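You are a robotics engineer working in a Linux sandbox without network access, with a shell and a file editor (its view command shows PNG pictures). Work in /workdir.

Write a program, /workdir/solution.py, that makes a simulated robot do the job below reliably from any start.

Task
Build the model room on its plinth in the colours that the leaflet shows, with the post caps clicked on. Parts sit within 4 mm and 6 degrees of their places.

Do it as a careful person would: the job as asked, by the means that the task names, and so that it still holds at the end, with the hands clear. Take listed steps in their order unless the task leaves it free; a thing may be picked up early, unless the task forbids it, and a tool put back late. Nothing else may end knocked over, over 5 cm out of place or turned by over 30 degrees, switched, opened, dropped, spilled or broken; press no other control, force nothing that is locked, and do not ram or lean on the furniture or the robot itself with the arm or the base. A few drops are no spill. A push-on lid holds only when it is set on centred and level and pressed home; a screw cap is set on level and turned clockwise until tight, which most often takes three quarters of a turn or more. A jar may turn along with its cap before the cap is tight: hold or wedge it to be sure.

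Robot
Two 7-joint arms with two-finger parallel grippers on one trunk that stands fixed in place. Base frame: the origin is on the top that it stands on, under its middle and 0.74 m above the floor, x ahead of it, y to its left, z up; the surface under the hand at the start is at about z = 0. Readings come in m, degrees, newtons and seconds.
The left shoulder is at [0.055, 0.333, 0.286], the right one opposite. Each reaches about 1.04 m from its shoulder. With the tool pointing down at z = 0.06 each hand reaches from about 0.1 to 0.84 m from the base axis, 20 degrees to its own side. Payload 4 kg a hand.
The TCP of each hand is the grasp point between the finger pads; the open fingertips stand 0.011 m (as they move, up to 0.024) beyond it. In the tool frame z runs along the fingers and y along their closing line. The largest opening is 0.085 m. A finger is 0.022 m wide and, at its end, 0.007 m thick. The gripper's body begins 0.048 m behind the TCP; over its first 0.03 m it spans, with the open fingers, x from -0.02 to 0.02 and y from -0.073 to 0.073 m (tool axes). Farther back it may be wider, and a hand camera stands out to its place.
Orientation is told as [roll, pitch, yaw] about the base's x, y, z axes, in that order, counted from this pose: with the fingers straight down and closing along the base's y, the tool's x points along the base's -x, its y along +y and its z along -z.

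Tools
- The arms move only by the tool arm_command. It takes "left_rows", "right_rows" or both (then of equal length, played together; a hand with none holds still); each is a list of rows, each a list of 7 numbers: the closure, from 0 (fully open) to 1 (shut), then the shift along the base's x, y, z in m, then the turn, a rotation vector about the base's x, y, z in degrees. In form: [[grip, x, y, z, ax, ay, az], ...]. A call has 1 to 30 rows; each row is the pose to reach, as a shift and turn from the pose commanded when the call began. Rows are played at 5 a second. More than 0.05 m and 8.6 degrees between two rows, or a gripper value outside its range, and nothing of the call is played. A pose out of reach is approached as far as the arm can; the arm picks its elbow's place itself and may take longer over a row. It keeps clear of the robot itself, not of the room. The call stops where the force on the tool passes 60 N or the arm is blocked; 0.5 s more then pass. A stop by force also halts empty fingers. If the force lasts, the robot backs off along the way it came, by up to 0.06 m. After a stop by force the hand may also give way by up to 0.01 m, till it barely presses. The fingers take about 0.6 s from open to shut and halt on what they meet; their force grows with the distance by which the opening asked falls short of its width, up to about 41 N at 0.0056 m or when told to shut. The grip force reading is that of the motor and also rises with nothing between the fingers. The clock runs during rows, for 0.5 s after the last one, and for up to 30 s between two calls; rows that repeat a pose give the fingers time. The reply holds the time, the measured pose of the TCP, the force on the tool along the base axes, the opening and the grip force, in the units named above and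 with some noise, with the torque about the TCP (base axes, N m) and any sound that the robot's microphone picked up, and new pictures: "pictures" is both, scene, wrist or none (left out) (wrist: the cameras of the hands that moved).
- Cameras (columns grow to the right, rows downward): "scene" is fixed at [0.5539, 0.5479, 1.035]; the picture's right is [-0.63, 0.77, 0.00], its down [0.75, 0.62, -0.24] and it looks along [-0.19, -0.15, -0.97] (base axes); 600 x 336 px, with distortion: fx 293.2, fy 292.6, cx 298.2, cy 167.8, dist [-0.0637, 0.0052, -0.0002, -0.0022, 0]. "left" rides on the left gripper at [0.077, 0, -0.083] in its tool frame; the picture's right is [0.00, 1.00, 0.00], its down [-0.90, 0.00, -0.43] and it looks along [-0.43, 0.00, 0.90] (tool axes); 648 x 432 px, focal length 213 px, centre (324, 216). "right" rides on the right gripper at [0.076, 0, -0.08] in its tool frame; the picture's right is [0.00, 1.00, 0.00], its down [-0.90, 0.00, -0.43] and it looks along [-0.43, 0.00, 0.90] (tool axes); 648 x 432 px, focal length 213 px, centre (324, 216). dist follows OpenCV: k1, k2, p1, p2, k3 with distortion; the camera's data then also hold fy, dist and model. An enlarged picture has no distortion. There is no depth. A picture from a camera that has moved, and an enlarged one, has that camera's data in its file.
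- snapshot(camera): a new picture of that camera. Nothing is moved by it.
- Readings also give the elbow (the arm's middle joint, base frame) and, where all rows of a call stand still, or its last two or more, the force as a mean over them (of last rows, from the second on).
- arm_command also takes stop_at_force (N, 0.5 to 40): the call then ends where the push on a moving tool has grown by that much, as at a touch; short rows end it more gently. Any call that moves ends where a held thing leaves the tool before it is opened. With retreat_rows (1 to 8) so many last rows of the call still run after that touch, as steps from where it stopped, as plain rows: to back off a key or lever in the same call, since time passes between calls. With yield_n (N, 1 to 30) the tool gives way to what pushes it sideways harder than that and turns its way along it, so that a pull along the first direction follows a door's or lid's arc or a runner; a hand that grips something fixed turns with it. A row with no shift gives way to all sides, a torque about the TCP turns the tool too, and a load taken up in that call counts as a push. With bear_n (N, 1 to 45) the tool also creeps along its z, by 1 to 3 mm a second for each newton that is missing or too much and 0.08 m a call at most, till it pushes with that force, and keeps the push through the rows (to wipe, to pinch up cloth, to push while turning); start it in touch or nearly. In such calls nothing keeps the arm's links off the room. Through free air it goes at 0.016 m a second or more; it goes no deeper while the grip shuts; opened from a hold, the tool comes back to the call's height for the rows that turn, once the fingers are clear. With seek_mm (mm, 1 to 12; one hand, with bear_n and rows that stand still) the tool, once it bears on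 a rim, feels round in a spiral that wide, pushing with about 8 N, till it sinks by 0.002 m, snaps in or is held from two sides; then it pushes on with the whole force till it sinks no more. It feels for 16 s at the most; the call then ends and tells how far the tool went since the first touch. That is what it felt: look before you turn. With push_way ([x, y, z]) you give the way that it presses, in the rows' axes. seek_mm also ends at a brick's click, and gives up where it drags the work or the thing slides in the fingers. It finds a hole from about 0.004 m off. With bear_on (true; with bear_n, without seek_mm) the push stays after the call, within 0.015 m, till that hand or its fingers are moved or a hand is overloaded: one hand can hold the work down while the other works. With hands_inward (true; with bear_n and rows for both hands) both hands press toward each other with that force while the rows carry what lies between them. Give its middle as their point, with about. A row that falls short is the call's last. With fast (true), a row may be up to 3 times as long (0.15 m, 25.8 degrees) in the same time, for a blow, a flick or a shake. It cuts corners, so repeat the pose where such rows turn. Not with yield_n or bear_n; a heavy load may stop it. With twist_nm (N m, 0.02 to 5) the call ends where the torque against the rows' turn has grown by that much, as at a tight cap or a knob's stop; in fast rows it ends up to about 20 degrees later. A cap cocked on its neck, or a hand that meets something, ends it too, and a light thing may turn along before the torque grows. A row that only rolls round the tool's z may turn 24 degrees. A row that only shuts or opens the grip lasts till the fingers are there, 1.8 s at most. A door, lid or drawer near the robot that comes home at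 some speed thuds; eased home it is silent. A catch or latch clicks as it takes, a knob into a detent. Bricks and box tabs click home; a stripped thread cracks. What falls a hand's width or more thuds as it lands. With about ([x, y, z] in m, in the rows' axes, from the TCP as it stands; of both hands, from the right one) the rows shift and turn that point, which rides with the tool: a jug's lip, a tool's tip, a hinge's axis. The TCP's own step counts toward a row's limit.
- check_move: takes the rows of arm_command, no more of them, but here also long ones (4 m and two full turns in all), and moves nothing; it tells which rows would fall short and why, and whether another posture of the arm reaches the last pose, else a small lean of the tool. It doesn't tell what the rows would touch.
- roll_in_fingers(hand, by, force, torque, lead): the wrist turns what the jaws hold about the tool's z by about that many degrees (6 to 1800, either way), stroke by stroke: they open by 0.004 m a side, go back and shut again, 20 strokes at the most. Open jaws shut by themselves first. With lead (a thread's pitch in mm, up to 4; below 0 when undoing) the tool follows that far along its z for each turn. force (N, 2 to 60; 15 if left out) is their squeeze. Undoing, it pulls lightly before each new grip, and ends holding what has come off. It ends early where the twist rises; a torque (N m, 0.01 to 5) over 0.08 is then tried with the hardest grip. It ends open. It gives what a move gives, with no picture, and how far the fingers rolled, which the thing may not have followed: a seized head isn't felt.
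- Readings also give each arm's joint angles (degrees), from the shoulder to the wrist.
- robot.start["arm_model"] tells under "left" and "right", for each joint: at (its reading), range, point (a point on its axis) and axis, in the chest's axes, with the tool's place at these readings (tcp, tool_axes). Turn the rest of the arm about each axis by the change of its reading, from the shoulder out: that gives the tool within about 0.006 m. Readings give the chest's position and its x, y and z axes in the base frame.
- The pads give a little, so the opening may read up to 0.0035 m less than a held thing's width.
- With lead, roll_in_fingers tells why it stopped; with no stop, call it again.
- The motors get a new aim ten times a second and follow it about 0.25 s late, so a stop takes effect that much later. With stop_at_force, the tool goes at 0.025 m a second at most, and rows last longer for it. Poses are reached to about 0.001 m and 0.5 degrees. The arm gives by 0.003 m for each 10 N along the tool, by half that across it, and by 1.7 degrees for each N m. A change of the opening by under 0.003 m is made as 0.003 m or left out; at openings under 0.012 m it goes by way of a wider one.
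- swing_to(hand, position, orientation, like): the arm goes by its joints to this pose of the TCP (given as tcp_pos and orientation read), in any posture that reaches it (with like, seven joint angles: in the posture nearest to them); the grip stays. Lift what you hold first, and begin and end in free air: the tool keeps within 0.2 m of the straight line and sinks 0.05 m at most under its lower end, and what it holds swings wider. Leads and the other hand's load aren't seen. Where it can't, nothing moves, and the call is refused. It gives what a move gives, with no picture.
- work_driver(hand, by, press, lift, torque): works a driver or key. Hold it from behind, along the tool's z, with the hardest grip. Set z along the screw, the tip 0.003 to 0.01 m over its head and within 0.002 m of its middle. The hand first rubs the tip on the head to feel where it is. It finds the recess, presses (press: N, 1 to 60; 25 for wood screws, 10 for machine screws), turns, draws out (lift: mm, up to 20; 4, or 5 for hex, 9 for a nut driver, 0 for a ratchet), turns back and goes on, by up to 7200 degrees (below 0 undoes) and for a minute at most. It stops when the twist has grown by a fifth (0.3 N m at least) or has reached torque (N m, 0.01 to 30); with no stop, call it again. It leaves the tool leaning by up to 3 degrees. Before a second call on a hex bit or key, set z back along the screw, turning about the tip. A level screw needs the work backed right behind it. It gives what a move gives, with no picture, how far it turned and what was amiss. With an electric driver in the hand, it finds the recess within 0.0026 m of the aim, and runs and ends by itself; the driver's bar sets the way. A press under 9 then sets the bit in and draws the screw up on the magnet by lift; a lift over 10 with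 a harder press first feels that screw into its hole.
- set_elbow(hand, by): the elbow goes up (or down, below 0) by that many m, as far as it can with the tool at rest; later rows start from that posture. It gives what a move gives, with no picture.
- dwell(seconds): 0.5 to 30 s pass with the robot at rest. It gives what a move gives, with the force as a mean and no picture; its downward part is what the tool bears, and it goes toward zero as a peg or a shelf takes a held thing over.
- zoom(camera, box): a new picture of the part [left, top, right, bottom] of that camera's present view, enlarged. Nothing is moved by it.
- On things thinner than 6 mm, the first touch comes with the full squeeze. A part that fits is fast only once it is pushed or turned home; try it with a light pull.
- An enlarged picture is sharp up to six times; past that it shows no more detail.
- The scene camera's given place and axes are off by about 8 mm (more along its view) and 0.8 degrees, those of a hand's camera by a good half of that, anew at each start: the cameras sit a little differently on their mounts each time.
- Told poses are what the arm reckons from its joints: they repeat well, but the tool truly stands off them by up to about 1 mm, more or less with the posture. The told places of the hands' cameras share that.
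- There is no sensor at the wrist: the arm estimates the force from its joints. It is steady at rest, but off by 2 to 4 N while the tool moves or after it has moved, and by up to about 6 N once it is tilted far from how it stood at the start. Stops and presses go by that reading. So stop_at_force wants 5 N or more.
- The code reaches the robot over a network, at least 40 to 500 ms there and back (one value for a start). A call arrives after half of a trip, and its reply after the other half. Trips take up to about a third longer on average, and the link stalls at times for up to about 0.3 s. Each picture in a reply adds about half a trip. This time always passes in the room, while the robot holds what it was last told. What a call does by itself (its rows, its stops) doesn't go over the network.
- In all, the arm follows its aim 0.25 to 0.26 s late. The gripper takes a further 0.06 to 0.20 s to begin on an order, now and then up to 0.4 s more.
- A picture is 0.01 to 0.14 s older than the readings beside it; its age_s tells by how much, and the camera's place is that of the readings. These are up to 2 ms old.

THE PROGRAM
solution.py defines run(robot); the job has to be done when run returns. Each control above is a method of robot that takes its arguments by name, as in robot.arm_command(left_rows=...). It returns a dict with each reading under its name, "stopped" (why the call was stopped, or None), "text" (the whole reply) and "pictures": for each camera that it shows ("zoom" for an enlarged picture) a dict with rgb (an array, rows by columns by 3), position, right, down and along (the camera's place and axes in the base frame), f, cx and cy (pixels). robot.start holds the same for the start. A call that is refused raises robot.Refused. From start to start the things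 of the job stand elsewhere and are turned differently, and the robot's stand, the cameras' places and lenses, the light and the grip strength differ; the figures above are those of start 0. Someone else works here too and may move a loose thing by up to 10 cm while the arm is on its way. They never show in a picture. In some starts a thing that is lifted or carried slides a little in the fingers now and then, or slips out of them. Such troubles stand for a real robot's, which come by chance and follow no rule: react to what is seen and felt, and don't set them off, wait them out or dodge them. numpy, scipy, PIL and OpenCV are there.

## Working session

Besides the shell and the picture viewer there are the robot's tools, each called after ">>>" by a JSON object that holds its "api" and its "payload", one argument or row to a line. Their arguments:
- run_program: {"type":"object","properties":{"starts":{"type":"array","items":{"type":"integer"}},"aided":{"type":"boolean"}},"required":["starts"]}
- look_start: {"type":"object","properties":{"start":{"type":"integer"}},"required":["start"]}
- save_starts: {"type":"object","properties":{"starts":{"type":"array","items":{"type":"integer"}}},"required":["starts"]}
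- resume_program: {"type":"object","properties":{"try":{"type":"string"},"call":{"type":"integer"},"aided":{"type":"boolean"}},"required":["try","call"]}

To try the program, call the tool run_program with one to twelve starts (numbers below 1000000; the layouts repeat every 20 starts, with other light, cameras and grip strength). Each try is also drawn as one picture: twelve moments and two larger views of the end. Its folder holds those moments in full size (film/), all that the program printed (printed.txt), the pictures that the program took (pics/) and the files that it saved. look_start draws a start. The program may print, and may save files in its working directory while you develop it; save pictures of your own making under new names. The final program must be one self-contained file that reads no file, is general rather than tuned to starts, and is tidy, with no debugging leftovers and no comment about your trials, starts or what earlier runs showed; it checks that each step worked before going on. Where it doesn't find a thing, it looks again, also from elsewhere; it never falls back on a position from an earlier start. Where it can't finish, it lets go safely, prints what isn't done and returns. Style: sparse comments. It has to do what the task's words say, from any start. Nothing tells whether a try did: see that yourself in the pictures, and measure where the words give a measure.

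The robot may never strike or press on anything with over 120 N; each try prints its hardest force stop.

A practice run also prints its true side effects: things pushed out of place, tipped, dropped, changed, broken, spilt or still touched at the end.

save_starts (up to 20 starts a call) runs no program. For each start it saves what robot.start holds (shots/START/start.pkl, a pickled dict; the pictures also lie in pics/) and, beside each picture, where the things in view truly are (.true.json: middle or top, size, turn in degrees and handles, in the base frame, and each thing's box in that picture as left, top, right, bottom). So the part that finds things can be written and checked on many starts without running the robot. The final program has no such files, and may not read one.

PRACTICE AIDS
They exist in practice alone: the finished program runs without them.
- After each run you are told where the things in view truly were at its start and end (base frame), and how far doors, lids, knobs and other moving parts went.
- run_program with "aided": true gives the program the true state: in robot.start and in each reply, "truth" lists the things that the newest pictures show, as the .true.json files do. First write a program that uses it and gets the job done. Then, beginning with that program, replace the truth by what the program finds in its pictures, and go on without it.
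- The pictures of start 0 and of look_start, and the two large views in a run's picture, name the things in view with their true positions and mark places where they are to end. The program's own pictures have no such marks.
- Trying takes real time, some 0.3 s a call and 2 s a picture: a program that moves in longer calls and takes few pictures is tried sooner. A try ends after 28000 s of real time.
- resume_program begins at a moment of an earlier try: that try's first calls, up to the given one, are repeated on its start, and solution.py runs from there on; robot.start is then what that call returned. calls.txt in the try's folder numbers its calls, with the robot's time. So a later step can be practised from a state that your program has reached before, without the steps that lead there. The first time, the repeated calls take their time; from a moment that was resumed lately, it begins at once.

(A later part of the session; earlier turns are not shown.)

```bash
cd /workdir; cat dev/src/p1* dev/src/p2*
```

```text
"""Builds the model room: posts, dado panels, dado rails, walls and post caps, in the leaflet's order."""
import collections
import copy
import functools
import itertools

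import cv2
import numpy as np
from scipy import ndimage
from scipy.spatial import cKDTree
from scipy.spatial.transform import Rotation

MM = 1e-3
X, Y, Z = np.eye(3)
DOWN = np.diag([-1.0, 1.0, -1.0])


class Trouble(Exception):
    """A step did not work; the caller may look again and retry."""


class Dropped(Trouble):
    """The part is no longer between the fingers."""


class Askew(Trouble):
    """The part is held in a way that is of no use."""


# ---------------------------------------------------------------- geometry

def unit(v):
    return v / (np.linalg.norm(v, axis=-1, keepdims=True) + 1e-12)


def turn(axis, degrees):
    return Rotation.from_rotvec(np.radians(degrees) * unit(np.asarray(axis, float))).as_matrix()


def rotvec(R):
    return np.degrees(Rotation.from_matrix(R).as_rotvec())


def angle(a, b):
    return np.degrees(np.arccos(np.clip(unit(a) @ unit(b), -1, 1)))


def wrap(degrees):
    return (degrees + 180) % 360 - 180


def heading(v):
    return np.degrees(np.arctan2(v[1], v[0]))


def bearing(degrees):
    return turn(Z, degrees) @ X


def swing(a, b):
    """The shortest rotation that takes direction a to b."""
    axis = np.cross(a, b)
    if np.linalg.norm(axis) < 1e-9:
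        axis = np.cross(a, X if abs(a[0]) < 0.9 else Y)
    return turn(axis, angle(a, b))


def frame(p=(0, 0, 0), R=None):
    T = np.eye(4)
    T[:3, 3] = p
    if R is not None:
        T[:3, :3] = R
    return T


def axes(y, z):
    z = unit(z)
    y = unit(y - (y @ z) * z)
    return np.column_stack([np.cross(y, z), y, z])


def inv(T):
    return frame(-T[:3, :3].T @ T[:3, 3], T[:3, :3].T)


def apply(T, points):
    return points @ T[:3, :3].T + T[:3, 3]


def shifted(T, d):
    return frame(T[:3, 3] + d, T[:3, :3])


def turned(T, R, about):
    return frame(about + R @ (T[:3, 3] - about), R @ T[:3, :3])


def gap(A, B):
    return np.linalg.norm(A[:3, 3] - B[:3, 3]), np.linalg.norm(rotvec(A[:3, :3] @ B[:3, :3].T))


def apart(pose, place):
    return np.linalg.norm(pose[:2, 3] - place[:2])


def blend(A, B, t):
    v = rotvec(B[:3, :3] @ A[:3, :3].T)
    return frame(A[:3, 3] + t * (B[:3, 3] - A[:3, 3]), turn(v, t * np.linalg.norm(v)) @ A[:3, :3])


def steps(A, B, length, degrees=8.2):
    n = max(1, int(np.ceil(max(np.divide(gap(A, B), (length, degrees))) - 1e-6)))
    return [blend(A, B, (i + 1) / n) for i in range(n)]


def tool_down(yaw, pitch=0.0):
    """Tool axes; a positive pitch lifts the camera."""
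    return turn(Z, yaw) @ turn(Y, pitch) @ DOWN


CORNERS = np.array(list(itertools.product((-1.0, 1.0), repeat=3)))


class Boxes:
    """Oriented boxes, for clearance and for lines of sight."""

    def __init__(self, centre=(), half=(), R=None):
        self.centre = np.reshape(centre, (-1, 3)).astype(float)
        self.half = np.reshape(half, (-1, 3)).astype(float)
        self.R = np.tile(np.eye(3), (len(self.half), 1, 1)) if R is None else np.reshape(R, (-1, 3, 3))

    @staticmethod
    def spans(*rows):
        """Each row is x0, x1, y0, y1, z0, z1 in mm."""
        a = np.array(rows, float).reshape(-1, 3, 2) * MM
        return Boxes(a.mean(2), np.abs(a[:, :, 1] - a[:, :, 0]) / 2)

    @staticmethod
    def bar(a, b, wide, thick):
        a, b = np.array(a, float) * MM, np.array(b, float) * MM
        return Boxes((a + b) / 2, (wide * MM / 2, thick * MM / 2, np.linalg.norm(b - a) / 2), swing(Z, b - a))

    def __add__(self, other):
        return Boxes(np.vstack([self.centre, other.centre]), np.vstack([self.half, other.half]),
                     np.vstack([self.R, other.R]))

    def at(self, T):
        return Boxes(apply(T, self.centre), self.half, T[:3, :3] @ self.R)

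    def grown(self, by):
        return Boxes(self.centre, self.half + by, self.R)

    def near(self, point, radius):
        keep = self.distances(point[None])[:, 0] < radius
        return Boxes(self.centre[keep], self.half[keep], self.R[keep])

    def corners(self):
        return (CORNERS * self.half[:, None]) @ self.R.transpose(0, 2, 1) + self.centre[:, None]

    def local(self, points):
        return points[None] @ self.R - self.centre[:, None] @ self.R

    def distances(self, points):
        q = np.abs(self.local(points)) - self.half[:, None]
        out = np.maximum(q, 0)
        deepest = np.maximum(np.maximum(q[..., 0], q[..., 1]), q[..., 2])
        return np.sqrt(np.einsum('ijk,ijk->ij', out, out)) + np.minimum(deepest, 0)

    def distance(self, points):
        return self.distances(points).min(0, initial=1.0)

    def hides(self, eye, points, reach=1.0):
        """Whether the ray from the eye meets a box before it is reach times as far as the point."""
        start = self.local(eye[None])
        way = (points - eye)[None] @ self.R + 1e-12
        a, b = (-self.half[:, None] - start) / way, (self.half[:, None] - start) / way
        low, high = np.minimum(a, b), np.maximum(a, b)
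        enter = np.maximum(np.maximum(low[..., 0], low[..., 1]), low[..., 2])
        leave = np.minimum(np.minimum(high[..., 0], high[..., 1]), high[..., 2])
        return ((enter < leave) & (enter < reach) & (leave > 0)).any(0)

    def skin(self, step):
        out = [np.zeros((0, 3))]
        for centre, half, R in zip(self.centre, self.half, self.R):
            ticks = [np.linspace(-1, 1, int(np.ceil(2 * h / step)) + 1) for h in half]
            grid = np.stack(np.meshgrid(*ticks), -1).reshape(-1, 3)
            out.append((grid[np.abs(grid).max(1) > 0.999] * half) @ R.T + centre)
        return np.vstack(out)


# ---------------------------------------------------------------- the kit and the hand (sizes in mm)

OUTLINE, CREASE, MARK, SMOOTH, DETAIL = range(5)


def edge(a, b, face1, face2, sort, step=3.0):
    """Samples along an edge: point, tangent, the normals of its two faces and its sort."""
    a, b = np.array(a, float), np.array(b, float)
    n = max(1, round(np.linalg.norm(b - a) / step))
    return [np.r_[(a + (b - a) * (i + 0.5) / n) * MM, unit(b - a), face1, face2, sort] for i in range(n)]


def prism(outline, z0, z1, sort=OUTLINE, step=3.0, short=1.5):
    """Edges of an upright prism over an anticlockwise outline."""
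    rows, points = [], [np.r_[p, 0.0] for p in outline]
    for a, b, c in zip(points, points[1:] + points[:1], points[2:] + points[:2]):
        side, following = unit(np.cross(b - a, Z)), unit(np.cross(c - b, Z))
        fine = step if np.linalg.norm(b - a) > 30 else short
        rows += edge(a + z1 * Z, b + z1 * Z, side, Z, sort, fine) + edge(a + z0 * Z, b + z0 * Z, side, -Z, sort, fine)
        if np.cross(side, following)[2] > 0:
            rows += edge(b + z0 * Z, b + z1 * Z, side, following, sort, step if z1 - z0 > 30 else 2.0)
    return rows


def lathe(profile, sort=OUTLINE, n=48, sharp=9):
    """Edges of a turned body; the profile lists (radius, height) from the bottom up, the first few of them sharp."""
    profile = np.array(profile, float)
    normals = [np.array([0.0, -1.0])] + [unit(np.array([b[1] - a[1], a[0] - b[0]])) for a, b in zip(profile, profile[1:])]
    normals.append(np.array([0.0, 1.0]))
    rows = []
    for k in range(n):
        before, here, middle, after = (turn(Z, 360 * (k + d) / n) for d in (-0.5, 0, 0.5, 1))
        for i, (r, z) in enumerate(profile):
            below, above = (np.array([m[0], 0, m[1]]) for m in normals[i:i + 2])
            p = np.array([r, 0, z])
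            rows += edge(here @ p, after @ p, middle @ below, middle @ above, sort if i < sharp else SMOOTH, 99)
            if i + 1 < len(profile):
                q = np.array([profile[i + 1, 0], 0, profile[i + 1, 1]])
                rows += edge(here @ p, here @ q, before @ above, middle @ above, SMOOTH if sort == OUTLINE else -1, 2.0)
    return [r for r in rows if r[12] >= 0]


def rectangle(x0, x1, y0, y1):
    return [(x0, y0), (x1, y0), (x1, y1), (x0, y1)]


def patch(outline, z, step):
    """The border of a flat patch that is not of the part's colour."""
    rows, points = [], [np.r_[p, z] for p in outline]
    for a, b in zip(points, points[1:] + points[:1]):
        rows += edge(a, b, -unit(np.cross(b - a, Z)), Z, MARK, step)
    return rows


class Shape:
    def __init__(self, kind, colour, size, boxes, edges, flips):
        self.kind, self.colour, self.size, self.boxes = kind, colour, np.array(size) * MM, boxes
        self.edges = np.array(edges)
        self.flips = [frame(R=R) for R in flips]
        self.skin = boxes.skin(6 * MM)


def panel_shape(kind, colour, height, picture):
    h = height / 2
    edges, face = np.array(prism(rectangle(-65, 65, -3, 3), -h, h, short=0.5)), np.array(patch(picture, 3, 3.0))
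    if kind == 'dado':
        edges[(edges[:, 2] < face[:, 1].max()) & (np.abs(edges[:, 4]) < 0.5), 12] = DETAIL
        face = face[face[:, 7] < -0.5]
    for R in (turn(X, 90), turn(Z, 180) @ turn(X, 90)):
        edges = np.vstack([edges, np.c_[(face[:, :12].reshape(-1, 4, 3) @ R.T).reshape(-1, 12), face[:, 12]]])
    return Shape(kind, colour, (130, 6, height), Boxes.spans((-65, 65, -3, 3, -h, h)), edges, [np.eye(3), turn(Z, 180)])


def post_shape():
    side = [(11, -11), (11, -3.5), (6, -3.5), (6, 3.5), (11, 3.5)]
    section = [tuple((turn(Z, 90 * k) @ np.r_[p, 0])[:2]) for k in range(4) for p in side]
    bars = [(3.5 * i, 11 * i, 3.5 * j, 11 * j, -63, 62) for i in (-1, 1) for j in (-1, 1)]
    boxes = Boxes.spans(*bars, (-6, 6, -6, 6, -63, 62), (-2.8, 2.8, -2.8, 2.8, 62, 71), (-6.7, 6.7, -6.7, 6.7, -81, -63))
    edges = prism(section, -63, 62, step=5.0) + lathe([(4, 63), (4, 70), (3, 71)], DETAIL, 24)
    edges += prism(rectangle(-6.7, 6.7, -6.7, 6.7), -80.7, -63, DETAIL)
    return Shape('post', 'white', (22, 22, 126), boxes, edges, [turn(Z, 90 * k) for k in range(4)])


def peg_shape():
    return Shape('peg', 'wood', (8, 8, 8), Boxes.spans((-2.8, 2.8, -2.8, 2.8, 0, 8)), lathe([(4, 0), (4, 7), (3, 8)], n=36), [])


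def rail_shape():
    """A bar with rounded edges, and a sharp tongue at each end."""
    edges = [row for row in prism(rectangle(-65, 65, -3, 3), -7, 7, step=2.0, short=0.5) if abs(row[0]) > 60 * MM]
    half = np.array([60.0, 6.0, 7.0])
    for along, (i, j) in enumerate(((1, 2), (0, 2), (0, 1))):
        for si, sj in itertools.product((-1, 1), repeat=2):
            way, u, v = np.eye(3)[along], si * np.eye(3)[i], sj * np.eye(3)[j]
            for face, other in ((u, v), (v, u)):
                middle, reach = (u + v) * half - 1.2 * other, way * (half - 1.5)
                rows = edge(middle - reach, middle + reach, face, unit(u + v), SMOOTH, 3.0 if along == 0 else 1.5)
                edges += [row for row in rows if along != 1 or abs(row[1]) > 3 * MM]
    return Shape('rail', 'white', (130, 12, 14), Boxes.spans((-59.3, 59.3, -5.5, 5.5, -6.5, 6.5), (-65, 65, -3, 3, -7, 7)),
                 edges, [np.eye(3), turn(Z, 180), turn(X, 180), turn(Y, 180)])


def cap_shape():
    boxes = sum((Boxes.spans((-11.5, 11.5, -3.1, 3.1, -8.5, 4)).at(frame(R=turn(Z, a))) for a in range(0, 180, 30)),
                Boxes.spans((-3, 3, -3, 3, 4, 8)))
    edges = lathe([(11.2, -8.5), (12, -7.7), (12, 3.7), (5, 7.7), (1.5, 8.5)], sharp=3)
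    return Shape('cap', 'gold', (24, 24, 17), boxes, edges, [turn(Z, a) for a in range(0, 360, 15)])


def plinth_shape():
    edges = prism(BASE, 0, 22, step=5.0) + patch(FLOOR, 22, 5.0)
    for x, y in SOCKETS:
        edges += patch(rectangle(x - 7, x + 7, y - 7, y + 7), 22, 2.0)
    return Shape('plinth', 'white', (190, 190, 22), Boxes.spans((-95, 95, -95, 95, 0, 22)), edges, [np.eye(3)])


SOCKETS = [(-72, 72), (72, 72), (-72, -72)]
BASE, FLOOR = rectangle(-95, 95, -95, 95), rectangle(-61, 87, -87, 61)
PLINTH_LINES = np.array([[(x, y, z) for x, y in loop] for loop, z in ((BASE, 0), (BASE, 22), (FLOOR, 22))]) * MM
DECK, POST_TOP, TENON = 22 * MM, 148 * MM, 18 * MM
PLINTH, POST, PEG, RAIL, CAP = plinth_shape(), post_shape(), peg_shape(), rail_shape(), cap_shape()
SKIRTING, WINDOW = rectangle(-65, 65, -21, -15), rectangle(-29, 29, -30, 23)
CLOCK = [14.3 * bearing(a)[:2] + (0, 5.7) for a in range(0, 360, 15)]
BLUE, GREEN = (panel_shape('dado', colour, 42, SKIRTING) for colour in ('blue', 'green'))
PINK = panel_shape('wall', 'pink', 68, CLOCK)
YELLOW, GREY = (panel_shape('wall', colour, 68, WINDOW) for colour in ('yellow', 'grey'))
PANELS, GROOVED = ('dado', 'wall'), ('dado', 'wall', 'rail')
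PARTS = [POST, RAIL, CAP, BLUE, GREEN, PINK, YELLOW, GREY]


def left_wall(z):
    return frame(np.array([-72, 0, z]) * MM, turn(Z, 90))


def right_wall(z):
    return frame(np.array([0, 72, z]) * MM)


# The leaflet's steps: what goes where, in the plinth's frame.
STEPS = ([(f'post {i + 1}', POST, frame(np.array([x, y, 85]) * MM)) for i, (x, y) in enumerate(SOCKETS)]
         + [('blue dado panel', BLUE, left_wall(43)), ('green dado panel', GREEN, right_wall(43)),
            ('left dado rail', RAIL, left_wall(71)), ('right dado rail', RAIL, right_wall(71)),
            ('pink clock wall', PINK, left_wall(112)), ('yellow window wall', YELLOW, right_wall(112))]
         + [(f'post cap {i + 1}', CAP, frame(np.array([x, y, 156.5]) * MM)) for i, (x, y) in enumerate(SOCKETS)])

WIDE_OPEN = 0.085


def fingertip(opening):
    """How far the fingertips stand beyond the TCP."""
    return 0.024 + 0.0572 * (np.sqrt(1 - (opening / 0.1144 - 0.096) ** 2) - 0.995)


def finger_boxes(opening):
    w, tip = opening / 2 / MM, fingertip(opening) / MM
    boxes = Boxes()
    for s in (-1, 1):
        boxes += Boxes.spans((-11, 11, s * w, s * (w + 7), tip - 37.5, tip),
                             (-9, 9, s * (w + 7), s * (w + 13), tip - 42, tip - 6))
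    return boxes


def palm_boxes(opening):
    w, tip = opening / 2 / MM, fingertip(opening) / MM
    boxes = Boxes.spans((-10, 10, -22, 22, -68, -53), (-20, 20, -42, 42, -95, -68))
    for s in (-1, 1):
        knuckle = (0, s * (58 + w * 0.24), -68 - w * 0.5)
        boxes += Boxes.spans((-14, 14, s * (w + 3), s * (w + 28), tip - 55, tip - 40))
        boxes += Boxes.bar((0, s * (w + 9), tip - 54), (0, s * 14, -88), 38, 12)
        boxes += Boxes.bar((0, s * (w + 24), tip - 44), knuckle, 28, 13)
    return boxes


def wrist_boxes():
    drums = Boxes.spans((-37, 37, -16, 16, -200, -92), (-43, 43, -18, 18, -355, -200))
    boxes = Boxes.spans((-59, -34, -19, 19, -127, -84), (36, 80, -46, 46, -172, -138), (34, 70, -6, 6, -126, -100))
    return sum((drums.at(frame(R=turn(Z, a))) for a in range(0, 180, 45)), boxes)


CAMERA_HOUSING = Boxes.spans((-16, 16, -14, 14, -30, 0))
```

```bash
cd /workdir; cat dev/src/p4*
```

```text
# ---------------------------------------------------------------- the arms

class Link:
    """The robot with its latest readings."""

    def __init__(self, robot):
        self.robot, self.now, self.clicks = robot, dict(robot.start), 0

    def call(self, tool, **arguments):
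        try:
            reply = getattr(self.robot, tool)(**arguments)
        except self.robot.Refused as refusal:
            raise Trouble(f'{tool} was refused: {refusal}') from refusal
        if 'left_tcp_pos' in reply:
            self.now = reply
        self.clicks += any(sound in str(reply.get('heard')) for sound in ('snap', 'click'))
        return reply


def split_pose(R):
    """Tool axes as a lean (a rotation vector) and a yaw."""
    lean = swing(-Z, R[:, 2])
    return rotvec(lean), heading(lean.T @ R @ DOWN @ X)


def join_pose(lean, yaw):
    return turn(lean, np.linalg.norm(lean)) @ tool_down(yaw)


class Arm:
    def __init__(self, link, side):
        self.link, self.side = link, side
        start = link.robot.start
        model = start['arm_model'][side]
        joints = np.array(model['point']) + start['chest position']
        self.shoulder = np.array([*joints[0, :2], joints[1, 2]])
        self.upper, self.fore = np.linalg.norm(joints[3] - joints[1]), np.linalg.norm(joints[5] - joints[3])
        self.wrist = np.linalg.norm(np.array(model['tcp']) - model['point'][5])
        self.aim, self.settled = self.pose, 1
        self.opening, self.holding = WIDE_OPEN, False
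        self.camera = Camera(start['pictures'][side], self.pose)
        self.rigid = wrist_boxes() + CAMERA_HOUSING.at(self.camera.mount)
        self.rigid_skin = self.rigid.skin(14 * MM)
        self.skins = {}

    def reading(self, name):
        return np.array(self.link.now[f'{self.side}_{name}'], float)

    @property
    def pose(self):
        R = Rotation.from_euler('xyz', self.reading('orientation'), degrees=True).as_matrix()
        return frame(self.reading('tcp_pos'), R @ DOWN)

    @property
    def width(self):
        return float(self.reading('grip_width'))

    def front(self):
        """The fingers and the palm as they stand."""
        return (finger_boxes(self.width) + palm_boxes(self.width)).at(self.pose)

    def skin(self, opening):
        """Points on the fingers, and on the rest of the hand."""
        key = round(opening / MM)
        if key not in self.skins:
            self.skins[key] = (finger_boxes(key * MM).skin(4.5 * MM),
                               np.vstack([palm_boxes(key * MM).skin(10 * MM), self.rigid_skin]))
        return self.skins[key]

    def radius(self, p):
        return np.linalg.norm((p - self.shoulder)[:2])

    def azimuth(self, p):
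        return heading(p - self.shoulder)

    def posture(self, T):
        """With the elbow up: the bend of the elbow and wrist, the last joint's angle and the elbow's place."""
        tool = T[:3, 2]
        reach = T[:3, 3] - self.wrist * tool - self.shoulder
        d = np.linalg.norm(reach)
        bend = np.degrees(np.arccos(np.clip((d * d - self.upper ** 2 - self.fore ** 2) / (2 * self.upper * self.fore), -1, 1)))
        rise = np.arccos(np.clip((d * d + self.upper ** 2 - self.fore ** 2) / (2 * d * self.upper), -1, 1))
        hinge = unit(np.cross(Z, reach))
        elbow = self.upper * (np.cos(rise) * reach + np.sin(rise) * np.cross(reach, hinge)) / d
        forearm = unit(reach - elbow)
        axis = unit(np.cross(forearm, tool) + 0.25 * hinge)
        roll = np.degrees(np.arctan2(-axis @ T[:3, 0], -axis @ T[:3, 1]))
        return bend, angle(forearm, tool), roll, self.shoulder + elbow

    def ease(self, T):
        """Degrees left to the nearest joint limit; below 0 the pose is out of reach."""
        bend, flex, roll, _ = self.posture(T)
        return min(2 * (141.5 - bend), bend - 18, 112 - flex, 163 - abs(roll))

    def rows(self, poses):
        closure = 1.0 if self.holding else 1 - self.opening / WIDE_OPEN
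        return [[float(v) for v in (closure, *(T[:3, 3] - self.aim[:3, 3]), *rotvec(T[:3, :3] @ self.aim[:3, :3].T))]
                for T in poses]

    def line(self, goals, step=0.04):
        return [T for a, b in zip([self.aim, *goals], goals) for T in steps(a, b, step)]

    def play(self, poses, **options):
        """Plays the poses; False where the arm was stopped."""
        while poses:
            count = 30
            for i, T in enumerate(poses[:30]):
                if gap(self.aim, T)[1] > 165:
                    count = i
                    break
            batch, poses, begun = poses[:count], poses[count:], self.aim
            reply = self.link.call('arm_command', **{f'{self.side}_rows': self.rows(batch)}, pictures='none', **options)
            self.track(reply, begun, batch, 'bear_n' in options)
            if self.holding and (self.width < 3 * MM or 'left the tool' in str(reply['stopped'])):
                self.holding, self.opening = False, self.width
                raise Dropped('the part slipped out of the fingers')
            if reply['stopped']:
                return False
        return True

    def track(self, reply, begun, batch, pressing):
        """Keeps an estimate of the commanded pose, which the rows count from."""
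        pose = self.pose
        if "row's line" in str(reply['stopped']):
            along = [blend(a, b, t) for a, b in zip([begun] + batch, batch) for t in np.linspace(0, 1, 21)]
            self.aim, self.settled = min(along, key=lambda T: np.linalg.norm(T[:3, 3] - pose[:3, 3])), 1
        elif reply['stopped'] or pressing or np.any(np.greater(gap(pose, batch[-1]), (4 * MM, 2))):
            self.aim, self.settled = pose, 0
        elif np.linalg.norm(self.reading('wrist_force')) > 5.5:
            self.aim = batch[-1]
        else:
            self.settled += 1
            self.aim = blend(batch[-1], pose, max(0.25, 1 / self.settled))

    def move(self, *goals, step=0.04, **options):
        return self.play(self.line(goals, step), **options)

    def reach(self, *goals, step=0.04, **options):
        """Moves and makes sure that the hand got there."""
        if not self.move(*goals, step=step, **options) or np.any(np.greater(gap(self.pose, goals[-1]), (5 * MM, 3))):
            raise Trouble(f'the {self.side} hand did not get where it was sent')

    def feel(self, goal, force, step=0.004):
        """Moves slowly; False where it meets something first."""
        return self.move(goal, step=step, stop_at_force=force)

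    def touch(self, goal):
        """Goes down to the goal; True where it comes to bear on something first."""
        for _ in range(4):
            if self.feel(goal, 7) and self.pose[2, 3] < goal[2, 3] + 2 * MM:
                return False
            height = self.pose[2, 3]
            self.move(shifted(self.aim, -2 * MM * Z))
            if height - self.pose[2, 3] < 1.2 * MM:
                break
        return True

    def sink(self, goals):
        """Goes down by way of the goals; False once the hand lags, which shows a touch sooner than the force does."""
        lag = 0.0
        for i, goal in enumerate(goals):
            height, asked = self.pose[2, 3], self.aim[2, 3] - goal[2, 3]
            free = self.feel(goal, 9)
            lag += (i > 0) * (asked - height + self.pose[2, 3])
            if not free or lag > 1.3 * MM:
                return False
        return True

    def seek(self):
        self.play([self.aim] * 2, bear_n=12, seek_mm=3, push_way=[0, 0, -1])

    def tip(self):
        return apply(self.pose, fingertip(self.width) * Z)

    def press(self, force, over):
        """Pushes down from a touch, up to that force or a click, with the fingertips kept over a point.

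        The arm gives sideways under load, so each step steers it back. Returns how high the fingertips stood at the end.
        """
        start, clicks = shifted(self.aim, (over - self.tip()) * (1, 1, 0)), self.link.clicks
        for _ in range(24):
            aside = np.clip(0.7 * (over - self.tip()), -MM, MM) + self.aim[:3, 3] - start[:3, 3]
            goal = shifted(start, np.r_[np.clip(aside[:2], -8 * MM, 8 * MM), self.aim[2, 3] - start[2, 3] - 2.5 * MM])
            if not self.play([goal]):
                break
            self.aim = goal
            if self.link.clicks > clicks or self.reading('wrist_force')[2] > force:
                break
        height = self.tip()[2]
        self.move(start, shifted(start, 0.025 * Z), step=0.008)
        return height

    def open(self, opening):
        if self.holding or abs(opening - self.opening) > 2 * MM:
            self.opening, self.holding = min(opening, WIDE_OPEN), False
            self.play([self.aim])

    def grip(self):
        self.opening = 0.0
        self.play([self.aim])
        self.holding = self.width > 3 * MM
        return self.width

    def route(self, start, goal, winding):
        """A straight way that keeps off the arm's own column, with the yaw wound the given way."""
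        (lean0, yaw0), (lean1, yaw1) = split_pose(start[:3, :3]), split_pose(goal[:3, :3])
        twist = wrap(yaw1 - yaw0)
        twist -= winding * 360 * np.sign(twist)
        n = int(np.ceil(max(gap(start, goal)[0] / 0.036, np.hypot(twist, np.linalg.norm(lean1 - lean0)) / 7.6, 1)))
        nearest = min(self.radius(start[:3, 3]), self.radius(goal[:3, 3]), 0.27)
        poses = []
        for t in np.arange(1, n + 1) / n:
            p = start[:3, 3] + t * (goal[:3, 3] - start[:3, 3])
            p = p + bearing(self.azimuth(p)) * max(0.0, nearest - self.radius(p))
            poses.append(frame(p, join_pose(lean0 + t * (lean1 - lean0), yaw0 + t * twist)))
        return poses

    def winding(self, start, goal):
        """0 or 1: the way round that keeps the last joint off its stop."""
        joint = self.reading('joint angles')[6] * (1 if self.side == 'left' else -1)
        first = self.posture(start)[2]
        if abs(first) > 120 and abs(joint) > 100 and gap(start, self.aim)[1] < 30 and first * joint < 0:
            first -= 360 * np.sign(first)
        ends = []
        for winding in (0, 1):
            rolls = [first] + [self.posture(T)[2] for T in self.route(start, goal, winding)[::-3][::-1]]
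            ends.append(abs(np.unwrap(rolls, period=360)[-1]))
        return int(ends[1] < ends[0])

    def raise_elbow(self):
        low = self.posture(self.pose)[3][2] - self.reading('elbow')[2]
        if low > 0.05:
            self.link.call('set_elbow', hand=self.side, by=float(low))
            self.settled = 0
```

```bash
cd /workdir; cat dev/src/p5* dev/src/p6*
```

```text
# ---------------------------------------------------------------- choosing how to hold a part

TRAY = 9.5 * MM  # with its ribs


def cheapest(options):
    return min(options, key=lambda option: option[0], default=(np.inf, None))


class Room:
    """What a hand has to keep clear of: boxes, the table, and patches of tray near the work."""

    def __init__(self, boxes, trays=()):
        self.boxes = boxes
        self.trays = cKDTree(trays) if len(trays) else None

    def around(self, point):
        room = Room(self.boxes.near(point, 0.4))
        room.trays = self.trays
        return room

    def height(self, points):
        above = points[:, 2].copy()
        low = above < TRAY + 4 * MM
        if self.trays and low.any():
            above[low] -= TRAY * (self.trays.query(points[low, :2])[0] < 2.5 * MM)
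        return above.min()

    def distance(self, points, limit=0.03):
        low, high = points.min(0) - limit, points.max(0) + limit
        extent = np.einsum('nij,nj->ni', np.abs(self.boxes.R), self.boxes.half)
        least = limit
        for i in np.flatnonzero(np.all((self.boxes.centre + extent > low) & (self.boxes.centre - extent < high), 1)):
            near = points[np.all(np.abs(points - self.boxes.centre[i]) < extent[i] + least, 1)]
            if len(near):
                least = min(least, Boxes(self.boxes.centre[i], self.boxes.half[i], self.boxes.R[i]).distance(near).min())
        return least

    def strain(self, arm, T, opening, way=Z, rises=(0, 0.02, 0.05)):
        """The cost of bringing the hand to this pose along the way; infinite where it cannot be there."""
        ease = arm.ease(T)
        if ease < 1:
            return np.inf
        fingers, body = (apply(T, points) for points in arm.skin(opening))
        if self.height(fingers) < 1.2 * MM or body[:, 2].min() < 12 * MM:
            return np.inf
        slack = 1.0
        for rise in rises:
            slack = min(slack, 2 * (self.distance(fingers + rise * way) - 1.2 * MM), self.distance(body + rise * way) - 5 * MM)
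            if slack < 0:
                return np.inf
        ease = min(ease, arm.ease(shifted(T, 0.1 * way)))
        if ease < 1:
            return np.inf
        return (2 * np.exp(-slack / (4 * MM)) + 2 * np.exp(-ease / 6) + 2 * ramp(body[:, 2].min(), 0.05, 0.012)
                + (angle(T[:3, 2], -Z) / 30) ** 2)


class Grip:
    def __init__(self, shape, R, spot, bite, width):
        self.width, self.across = width * MM, abs(R[2, 1]) > 0.5
        tip = fingertip(self.width)
        self.tool = frame(np.array(spot) * MM + (bite * MM - tip) * R[:, 2], R)
        pad = np.array([(x, self.width / 2 - 1.2 * MM, z) for x in np.arange(-10, 11, 2) * MM
                        for z in tip - np.arange(0.5, 37, 1) * MM])
        self.touch = np.count_nonzero(shape.boxes.distance(apply(self.tool, pad)) < 0)
        self.cost = 0.0


@functools.cache
def grips(shape):
    """Ways to hold the shape, best first; its flips give the others."""
    length, thickness, height = shape.size / MM
    pitches = [p * s for p in (0, 5, 10, 15, 20, 25, 32, 40, 48, 56) for s in (1, -1)][1:]
    steep = [p * s for p in range(65, 160, 10) for s in (1, -1)]
    if shape is CAP:
        ways = itertools.product(pitches + steep, [(0, 0, -2)], (7.5, 6, 4.5, 3, 1.5, 0, -1.5))
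    elif shape is POST:
        ways = itertools.product(pitches + steep[:8], [(0, 0, z) for z in (44, 20, 0)], (24, 16, 9, 5, 2))
    elif shape is RAIL:
        ways = itertools.product(pitches[:15], [(x, 0, 0) for x in (0, -15, 15, -30, 30)], (5, 3.5, 2, 0.5, -1, -2.5))
    else:
        spots = [(x, 0, height / 2 - 12) for x in (0, -12, 12, -25, 25, -45, 45)]
        ways = list(itertools.product(pitches + steep[:6], spots, (18, 11, 4, 0) if shape.kind == 'wall' else (13, 10, 4, 1, -2)))
        ways += itertools.product((150, 165, 180, 195, 210), [(0, 0, 12 - height / 2)], (10, 4))
    found = [Grip(shape, tool_down(0, pitch), spot, bite, thickness) for pitch, spot, bite in ways]
    if length > 100:
        ways = itertools.product((0, 180), pitches[:11], (0, -18, 18, -45, 45), (9, 6, 4.5, 3, 1.6, 0.5, -1.5, -3.3))
        found += [Grip(shape, turn(X, 90) @ tool_down(yaw, pitch), (x, 0, 0), bite, height) for yaw, pitch, x, bite in ways]
    for across in (False, True):
        family = [grip for grip in found if grip.across == across and grip.touch]
        for grip in family:
            share = grip.touch / max(other.touch for other in family)
            middle = grip.tool[:3, 3] + 0.012 * grip.tool[:3, 2]
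            lever = abs(middle[0]) / {'wall': 0.004, 'dado': 0.008}.get(shape.kind, 0.025)
            grip.cost = -3 * np.log(share) + lever + (shape is POST) * abs(middle[2] - 0.032) / 0.04
            if shape.kind == 'wall':  # a swivel shows only while the camera sees the wall's end face
                grip.cost += 2 * ramp(abs(apply(grip.tool, np.array([77, 0, -83]) * MM)[0]) - length / 2 * MM, 0.025, 0.01)
    return sorted((grip for grip in found if grip.touch > 8), key=lambda grip: grip.cost)


def helper_grips(shape):
    """Holds on an end of a part, with the part upright when the hand is level and its camera is underneath."""
    if shape is POST:
        grip = Grip(shape, axes(Y, X), (0, 0, -42), 10, 22)
    else:
        grip = Grip(shape, axes(Y, X), (-65, 0, 0), 36, shape.size[1] / MM)
    return [flip @ grip.tool for flip in shape.flips]


def approach(T):
    """The way out from a grip: as nearly upward as the pads allow."""
    return unit(Z - T[2, 1] * T[:3, 1])


def choose_touch(arm, room, point):
    """The cheapest (cost, tool pose) with the shut fingertips on the point."""
    leans = [np.eye(3)] + [turn(bearing(arm.azimuth(point) + side), by) for by in (12, 24) for side in range(0, 360, 90)]
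    turns = [lean @ tool_down(yaw) for lean in leans for yaw in range(0, 360, 15)]
    options = [frame(point - fingertip(0) * R[:, 2], R) for R in turns]
    return cheapest((room.strain(arm, shifted(T, 6 * MM * Z), 0) + gap(T, arm.aim)[1] / 180 + angle(T[:3, 2], -Z) / 6, T)
                    for T in options)


def choose_shift(arm, plinth, clutter, parts):
    """The shortest way for the plinth, clear of the clutter, to where the hand has room over the model and beside it."""
    places = apply(plinth, np.array([T[:3, 3] for _, _, T in STEPS[:5]]))
    middles = np.reshape([part.pose[:3, 3] * (1, 1, 0) for part in parts], (-1, 3))
    base = PLINTH.boxes.at(plinth)
    clutter = clutter[base.distance(clutter) < 0.21]

    def cost(shift):
        cramped = max(0, *(least - arm.radius(p + shift) for least, p in zip((0.225, 0.225, 0.225, 0.252, 0.252), places)))
        to_model = np.linalg.norm((middles[:, None] - places - shift)[..., :2], axis=2).min(1)
        crowded = np.maximum(0.08 - to_model, 0.042 - base.distance(middles - shift)).clip(0).sum()
        return 5 * cramped + 2 * crowded + np.linalg.norm(shift)

    options = [(cost(np.zeros(3)), np.zeros(3))]
    for degrees in range(-88, 89, 4):
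        for shift in np.arange(0.01, 0.2, 0.004)[:, None] * bearing(arm.azimuth(plinth[:3, 3]) + degrees):
            if np.count_nonzero(base.distance(clutter - shift) < 5 * MM) > 2:
                break
            options.append((cost(shift), shift))
    return cheapest(options)[1]


def choose_grip(arm, room, shape, pose, afterwards, shunned):
    """The cheapest (cost, pose of the part, grip, opening) for which afterwards(grip) has a finite cost too."""
    options = []
    for flip in shape.flips:
        for grip in grips(shape):
            T = pose @ flip @ grip.tool
            if T[2, 2] < -0.5 and abs(T[2, 1]) < 0.8:
                options.append((grip.cost + (np.degrees(np.arccos(min(1, -T[2, 2]))) / 30) ** 2, len(options), flip, grip, T))
    best, later = None, {}
    for bound, _, flip, grip, T in sorted(options):
        if best and bound >= best[0]:
            break
        if later.get(grip, 0) + bound >= (best[0] if best else np.inf):
            continue
        cost, opening = min((room.strain(arm, T, opening, approach(T)) + extra, opening) for extra, opening in (
            (0, min(grip.width + 16 * MM, WIDE_OPEN)), (1, grip.width + 8 * MM)))
        if cost == np.inf or room.height(apply(T, arm.skin(grip.width)[0])) < 1.2 * MM:
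            continue
        if grip not in later:
            later[grip] = afterwards(grip)
        cost += grip.cost + later[grip] + sum(3.0 for S in shunned if np.all(np.less(gap(S, T), (12 * MM, 25))))
        if cost < (best[0] if best else np.inf):
            best = cost, pose @ flip, grip, opening
    return best


# ---------------------------------------------------------------- looking round the table

LOOKOUT = 0.205
BORDER = Boxes.spans((-95, 95, 61, 95, 0, 22), (-95, -61, -95, 95, 0, 22), (87, 95, -95, 95, 0, 22), (-95, 95, -95, -87, 0, 22))
ON_TABLE = leeway((25, 25, 0.4), (0.05, 0.05, 8))
FINE = (3, 2, 1.2, 1.2)


def outline(shape, pose, margin):
    return Boxes((0, 0, 0), shape.size / 2 + margin).at(pose).corners()[0]


def level_grid(middle, reach, step, height):
    ticks = np.arange(-reach, reach, step)
    return np.stack(np.meshgrid(ticks + middle[0], ticks + middle[1], [height]), -1)[:, :, 0]


def levelled(pose):
    """The pose, turned so that its axis nearest to the vertical is vertical."""
    axis = pose[:3, np.abs(pose[2, :3]).argmax()]
    return turned(pose, swing(axis, Z * np.sign(axis[2])), pose[:3, 3])


class Bench:
    """The arms, and what is known of the plinth and the parts."""

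    def __init__(self, robot):
        self.link = Link(robot)
        self.arm, self.helper = Arm(self.link, 'left'), Arm(self.link, 'right')
        self.plinth = None
        self.built, self.loose, self.leads = {}, [], []
        self.stands, self.other_hand, self.trays = Boxes(), Boxes(), ()
        self.held, self.sweeps, self.overview = None, 0, []

    def look(self, points=None, arm=None):
        arm = arm or self.arm
        if points is None:
            picture = self.link.call('snapshot', camera=arm.side)['pictures'][arm.side]
        else:
            picture = self.link.call('zoom', camera=arm.side, box=arm.camera.frame_box(arm.pose, points))['pictures']['zoom']
        return View(picture, arm.camera, arm.front())

    def structure(self, without=None):
        return sum((shape.boxes.at(self.plinth @ T) for name, (shape, T) in self.built.items() if name != without), Boxes())

    def screens(self, without=None):
        """All known things but the plinth and one loose or built part."""
        return sum((thing.shape.boxes.at(thing.pose) for thing in self.loose if thing is not without),
                   self.structure(without) + self.other_hand)

    def room(self, without=None):
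        boxes = self.stands
        for arm in (self.arm, self.helper):
            boxes += sum((Boxes(arm.shoulder * (1, 1, 0.5), (0.06, 0.025, 0.2), turn(Z, a)) for a in range(0, 180, 45)), Boxes())
        if self.plinth is not None:
            boxes += PLINTH.boxes.at(self.plinth) + self.screens(without)
        return Room(boxes, self.trays)

    def travel(self, goal, arm=None):
        """Up, across at the lowest clear height, and down to the goal."""
        arm = arm or self.arm
        start, winding = arm.aim, arm.winding(arm.aim, goal)
        distance, degrees = gap(start, goal)
        if distance < 0.012 and degrees < 6:
            return arm.reach(goal)
        points = np.vstack([skin[::2] for skin in arm.skin(max(arm.opening, arm.width))])
        if self.held and arm is self.arm:
            part = apply(self.held[1], self.held[0].skin)
            points = np.vstack([points, part, part - 0.015 * goal[2, :3]])
        height, room = max(start[2, 3], goal[2, 3]), self.room()
        route = arm.route(*(shifted(T, (height - T[2, 3]) * Z) for T in (start, goal)), winding)
        lift, floor = 0.0, 0.08 if np.linalg.norm((start - goal)[:2, 3]) > 0.06 else 0.03
        for T in route:
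            low = apply(T, points)
            low = low[low[:, 2] < min(low[:, 2].min() + 0.15, 0.2)]
            while len(low) and lift < 0.3 and (low[:, 2].min() + lift < floor or room.distance(low + lift * Z) < 0.012):
                lift += 0.01
        route = [shifted(T, lift * Z) for T in route]
        arm.move(shifted(start, (height + lift - start[2, 3]) * Z), *route, goal)
        if np.any(np.greater(gap(arm.pose, goal), (5 * MM, 3))):
            raise Trouble(f'the {arm.side} hand did not get where it was sent')
        arm.raise_elbow()

    def vantage(self, place, yaw, height=LOOKOUT):
        """The hand over the place, or as near to that as it can be; at yaw 0 the camera is on the far side."""
        arm = self.arm
        out = arm.azimuth(place)
        p = arm.shoulder * (1, 1, 0) + np.clip(arm.radius(place), 0.22, 0.64) * bearing(out) + height * Z
        return frame(p, tool_down(out + 180 + yaw))

    def circle(self, place, points, yaws=(-115, 0, 115), height=LOOKOUT):
        """Views of the points from several sides."""
        views, roll = [], self.arm.posture(self.arm.aim)[2]
        for yaw in sorted(yaws, reverse=roll < 0):
            self.travel(self.vantage(place, yaw, height))
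            views.append(self.look(points))
        return views

    def park(self, arm):
        yaw = np.clip(-arm.posture(arm.aim)[2], -120, 120)
        self.travel(frame(arm.shoulder * (1, 1, 0) + (0.3, 0, 0.33), tool_down(180 + yaw)), arm)

    def spot_plinth(self):
        """A first idea of where the plinth is."""
        pictures, arms = self.link.robot.start['pictures'], (self.arm, self.helper)
        views = [View(pictures[arm.side], arm.camera, arm.front()) for arm in arms]
        views.append(View(pictures['scene'], Camera(pictures['scene'])))
        for out in (0, 30, -30, None):
            guesses = [guess for view in views for guess in plinth_guesses(view) if guess[0] > 0.64]
            if guesses:
                return max(guesses, key=lambda guess: guess[0])[1]
            for arm in arms if out is not None else ():
                self.travel(frame(arm.shoulder * (1, 1, 0) + 0.34 * bearing(out) + 0.3 * Z, tool_down(out + 180)), arm)
            views = [self.look(arm=arm) for arm in arms]
        raise Trouble('the plinth is nowhere in sight')

    def set_up(self):
        """Picks the working arm, finds its camera's true place and colour cast on the plinth, and surveys the table."""
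        place = self.spot_plinth()[:3, 3]
        self.arm, self.helper = sorted((self.arm, self.helper), key=lambda arm: arm.radius(place))
        self.park(self.helper)
        for _ in range(4):
            self.travel(self.vantage(place, np.clip(-self.arm.posture(self.arm.aim)[2], -90, 90), 0.27))
            guesses = plinth_guesses(self.look())
            if not guesses:
                continue
            place = guesses[0][1][:3, 3]
            views = self.circle(place, outline(PLINTH, guesses[0][1], 0.02), (-135, -45, 45, 135))
            fit = Fit(PLINTH, guesses[0][1], views, ON_TABLE, reach=(16, 12, 9, 7, 5) + FINE, camera=self.arm.camera)
            if fit.score > 0.75:
                break
            self.arm.camera.error = np.eye(4)
        else:
            raise Trouble('the plinth could not be measured')
        self.plinth = fit.pose
        balance_on_plinth(views, self.plinth)
        self.sweep(views)

    def sweep(self, plinth_views=()):
        """Looks over the table, each time from other places, and notes where parts seem to be."""
        arm, centre = self.arm, self.plinth[:3, 3]
        span, outward = (54, 63, 45, 59)[self.sweeps % 4], 0.04 * (self.sweeps % 3)
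        turns = np.linspace(-span, span, 7) * (1 if wrap(arm.azimuth(arm.aim[:3, 3]) - arm.azimuth(centre)) < 0 else -1)
        self.sweeps += 1
        self.overview = []
        for i, degrees in enumerate(turns):
            radius = max(arm.radius(centre), 0.25) + (0.09 + outward) * (i % 2 == self.sweeps % 2)
            self.travel(self.vantage(arm.shoulder + radius * bearing(arm.azimuth(centre) + degrees), 0, 0.26))
            self.overview.append(self.look())
        if plinth_views:
            self.plinth = Fit(PLINTH, self.plinth, plinth_views + self.overview, ON_TABLE, reach=FINE, camera=arm.camera).pose
        self.leads = [fit for fit in self.detect(self.overview, centre, 0.5)
                      if fit.quality > 0.25 and 0.09 < arm.radius(fit.pose[:3, 3]) < 0.8 and fit.pose[0, 3] > 0
                      and apart(self.helper.aim, fit.pose[:3, 3]) > 0.2]
        for lead in self.leads:
            if lead.quality > 0.75 and self.rests(lead) and all(gap(lead.pose, thing.pose)[0] > 0.02 for thing in self.loose):
                self.loose.append(lead)

    def clutter(self):
        """Points round the plinth where the last sweep did not show bare table, or where a part lies."""
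        cells, plinth = level_grid(self.plinth[:3, 3], 0.52, 4 * MM, 0), PLINTH.boxes.at(self.plinth)
        taken = share_seen(self.overview, 'table', cells, self.screens() + plinth) < 0.3
        cells = cells[ndimage.binary_opening(taken, np.ones((3, 3)))]
        parts = [apply(thing.pose, thing.shape.skin) * (1, 1, 0) for thing in self.loose]
        points = np.vstack([cells[plinth.distance(cells) > 0.012], *parts])
        return points[plinth.distance(points) > 5 * MM]

    def detect(self, views, centre, radius, hints=()):
        """Fits for all that looks like a loose part, best first."""
        known = self.structure()
        shapes = [shape for shape in PARTS if shape is GREY or any(shape is s and name not in self.built for name, s, _ in STEPS)]
        hull = Hull(views, {shape.colour for shape in shapes}, centre, radius, BORDER.at(self.plinth) + known)
        known += PLINTH.boxes.at(self.plinth)
        things = candidates(hull, shapes) + [[(hint.shape, hint.pose)] for hint in hints if hint.shape in shapes]
        fits = sorted((best_fit(guesses, views, known) for guesses in things), key=lambda fit: -fit.quality)
        kept = []
        for fit in fits:
            taken = sum((other.shape.boxes.at(other.pose) for other in kept), known)
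            clearance = taken.distance(apply(fit.pose, fit.shape.skin))
            separate = np.mean(clearance < 1 * MM) < 0.45 and np.mean(clearance < -1.5 * MM) < 0.12
            twin = fit.shape.kind in PANELS and any(other.shape is fit.shape and gap(other.pose, fit.pose)[0] < 0.1 for other in kept)
            if separate and not twin and (fit.shape is not CAP or taken.distance(fit.pose[None, :3, 3]) > 3 * MM):
                kept.append(fit)
        return kept

    def inspect(self, place, height=LOOKOUT):
        """A close look at the parts round a place."""
        region = np.array([(x, y, z) for x in (-0.11, 0.11) for y in (-0.11, 0.11) for z in (0, 0.1)]) + place * (1, 1, 0)
        views = self.circle(place, region, height=height)
        self.track_plinth(views, needed=False)
        hints = [thing for thing in self.loose + self.leads if apart(thing.pose, place) < 0.1]
        found = [fit for fit in self.detect(views, place, 0.17, hints) if fit.quality > 0.4]
        self.leads = [lead for lead in self.leads if apart(lead.pose, place) > 0.05]
        self.loose = [thing for thing in self.loose if thing not in hints
                      and all(gap(thing.pose, fit.pose)[0] > 0.02 for fit in found)] + found
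        for i, thing in enumerate(self.loose):
            if thing in found:
                self.loose[i] = self.refine(thing, views)
        self.loose = [thing for thing in self.loose
                      if thing.quality > {CAP: 0.7, GREY: 0}.get(thing.shape, 0.55) and self.rests(thing)]
        for thing in self.loose:
            if thing.shape is POST and thing.pose[2, 2] > 0.99 and self.stands.distance(thing.pose[None, :3, 3]) > 0.07:
                self.stands += Boxes.spans((-19, 19, -19, 19, -90, -64)).at(thing.pose)
        cells = level_grid(place, 0.1, 2 * MM, TRAY)
        tray = ndimage.uniform_filter(share_seen(views, 'tray', cells, self.screens()), 3) > 0.6
        self.trays = cells[ndimage.binary_opening(tray, np.ones((4, 4)))][:, :2]

    def rests(self, thing):
        """Whether there is anything that could bear the part up; if not, it was only seen by mistake."""
        points = apply(thing.pose, thing.shape.skin)
        return points[:, 2].min() < 0.034 or self.screens(thing).distance(points).min() < 3 * MM

    def refine(self, thing, views):
        """The part's pose with its neighbours taken into account; level, if that fits as well."""
        screens, shape = self.screens(thing) + PLINTH.boxes.at(self.plinth), thing.shape
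        guesses = cap_guesses(thing.pose[:3, 3]) if shape is CAP else [thing.pose]
        free = max((Fit(shape, T, views, leeway(8, 15), screens) for T in guesses),
                   key=lambda fit: fit.quality - angle(fit.pose[:3, 2], Z) / 1000)
        flat = frame(free.pose[:3, 3]) if shape is CAP else levelled(free.pose)
        level = Fit(shape, flat, views, leeway(5, np.where(np.abs(flat[2, :3]) > 0.9, 5, 0.05)), screens, (5,) + FINE)
        return level if level.quality > free.quality - (0.025 if shape is CAP else 0.18) else free

    def track_plinth(self, views, needed=True, held=Boxes()):
        """Follows the plinth, which is loose; True if it is where it was thought to be."""
        fit = Fit(PLINTH, self.plinth, views, ON_TABLE, self.screens() + held, (7, 5) + FINE)
        if fit.score > 0.5 and fit.count > 60:
            if needed or gap(fit.pose, self.plinth)[0] > 2 * MM:
                self.plinth = fit.pose
            return True
        return False

    def find_plinth(self):
        """Looks for a plinth that has moved, with what stands on it."""
        was = self.plinth
        near = sorted(itertools.product((0, -0.025, 0.025), (0, -0.025, 0.025), (0, -16, 16, -32, 32)), key=np.linalg.norm)
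        for yaw, height in ((0, 0.3), (90, 0.33), (-90, 0.33)):
            self.travel(self.vantage(was[:3, 3], yaw, height))
            view = self.look()
            held = self.held[0].boxes.at(self.arm.pose @ self.held[1]) if self.held else Boxes()
            seeds = [was] + [T @ frame(R=turn(Z, a)) for _, T in plinth_guesses(view)[:5] for a in range(0, 360, 90)]
            for x, y, degrees in near:
                for seed in (T for T in seeds if gap(T, was)[0] < 0.25):
                    guess = shifted(seed, (x, y, 0)) @ frame(R=turn(Z, degrees))
                    for reach in ((14, 10, 7, 5, 3), (5,) + FINE):
                        fit = Fit(PLINTH, guess, [view], ON_TABLE, self.structure().at(guess @ inv(was)) + held, reach)
                        guess = fit.pose
                    if fit.score > 0.7 and fit.count > 100 and self.corner_fits(fit.pose, [view], held):
                        self.plinth = fit.pose
                        return
        raise Trouble('the plinth was not found again')

    def corner_fits(self, pose, views, held):
        """Whether the plinth shows its wide borders where this pose has them, not a quarter turn on."""
        poses = [pose @ frame(R=turn(Z, a)) for a in range(0, 360, 90)]
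        scores = [Fit(PLINTH, T, views, ON_TABLE, self.structure().at(T @ inv(self.plinth)) + held, FINE).score for T in poses]
        return np.argmax(scores) == 0
```

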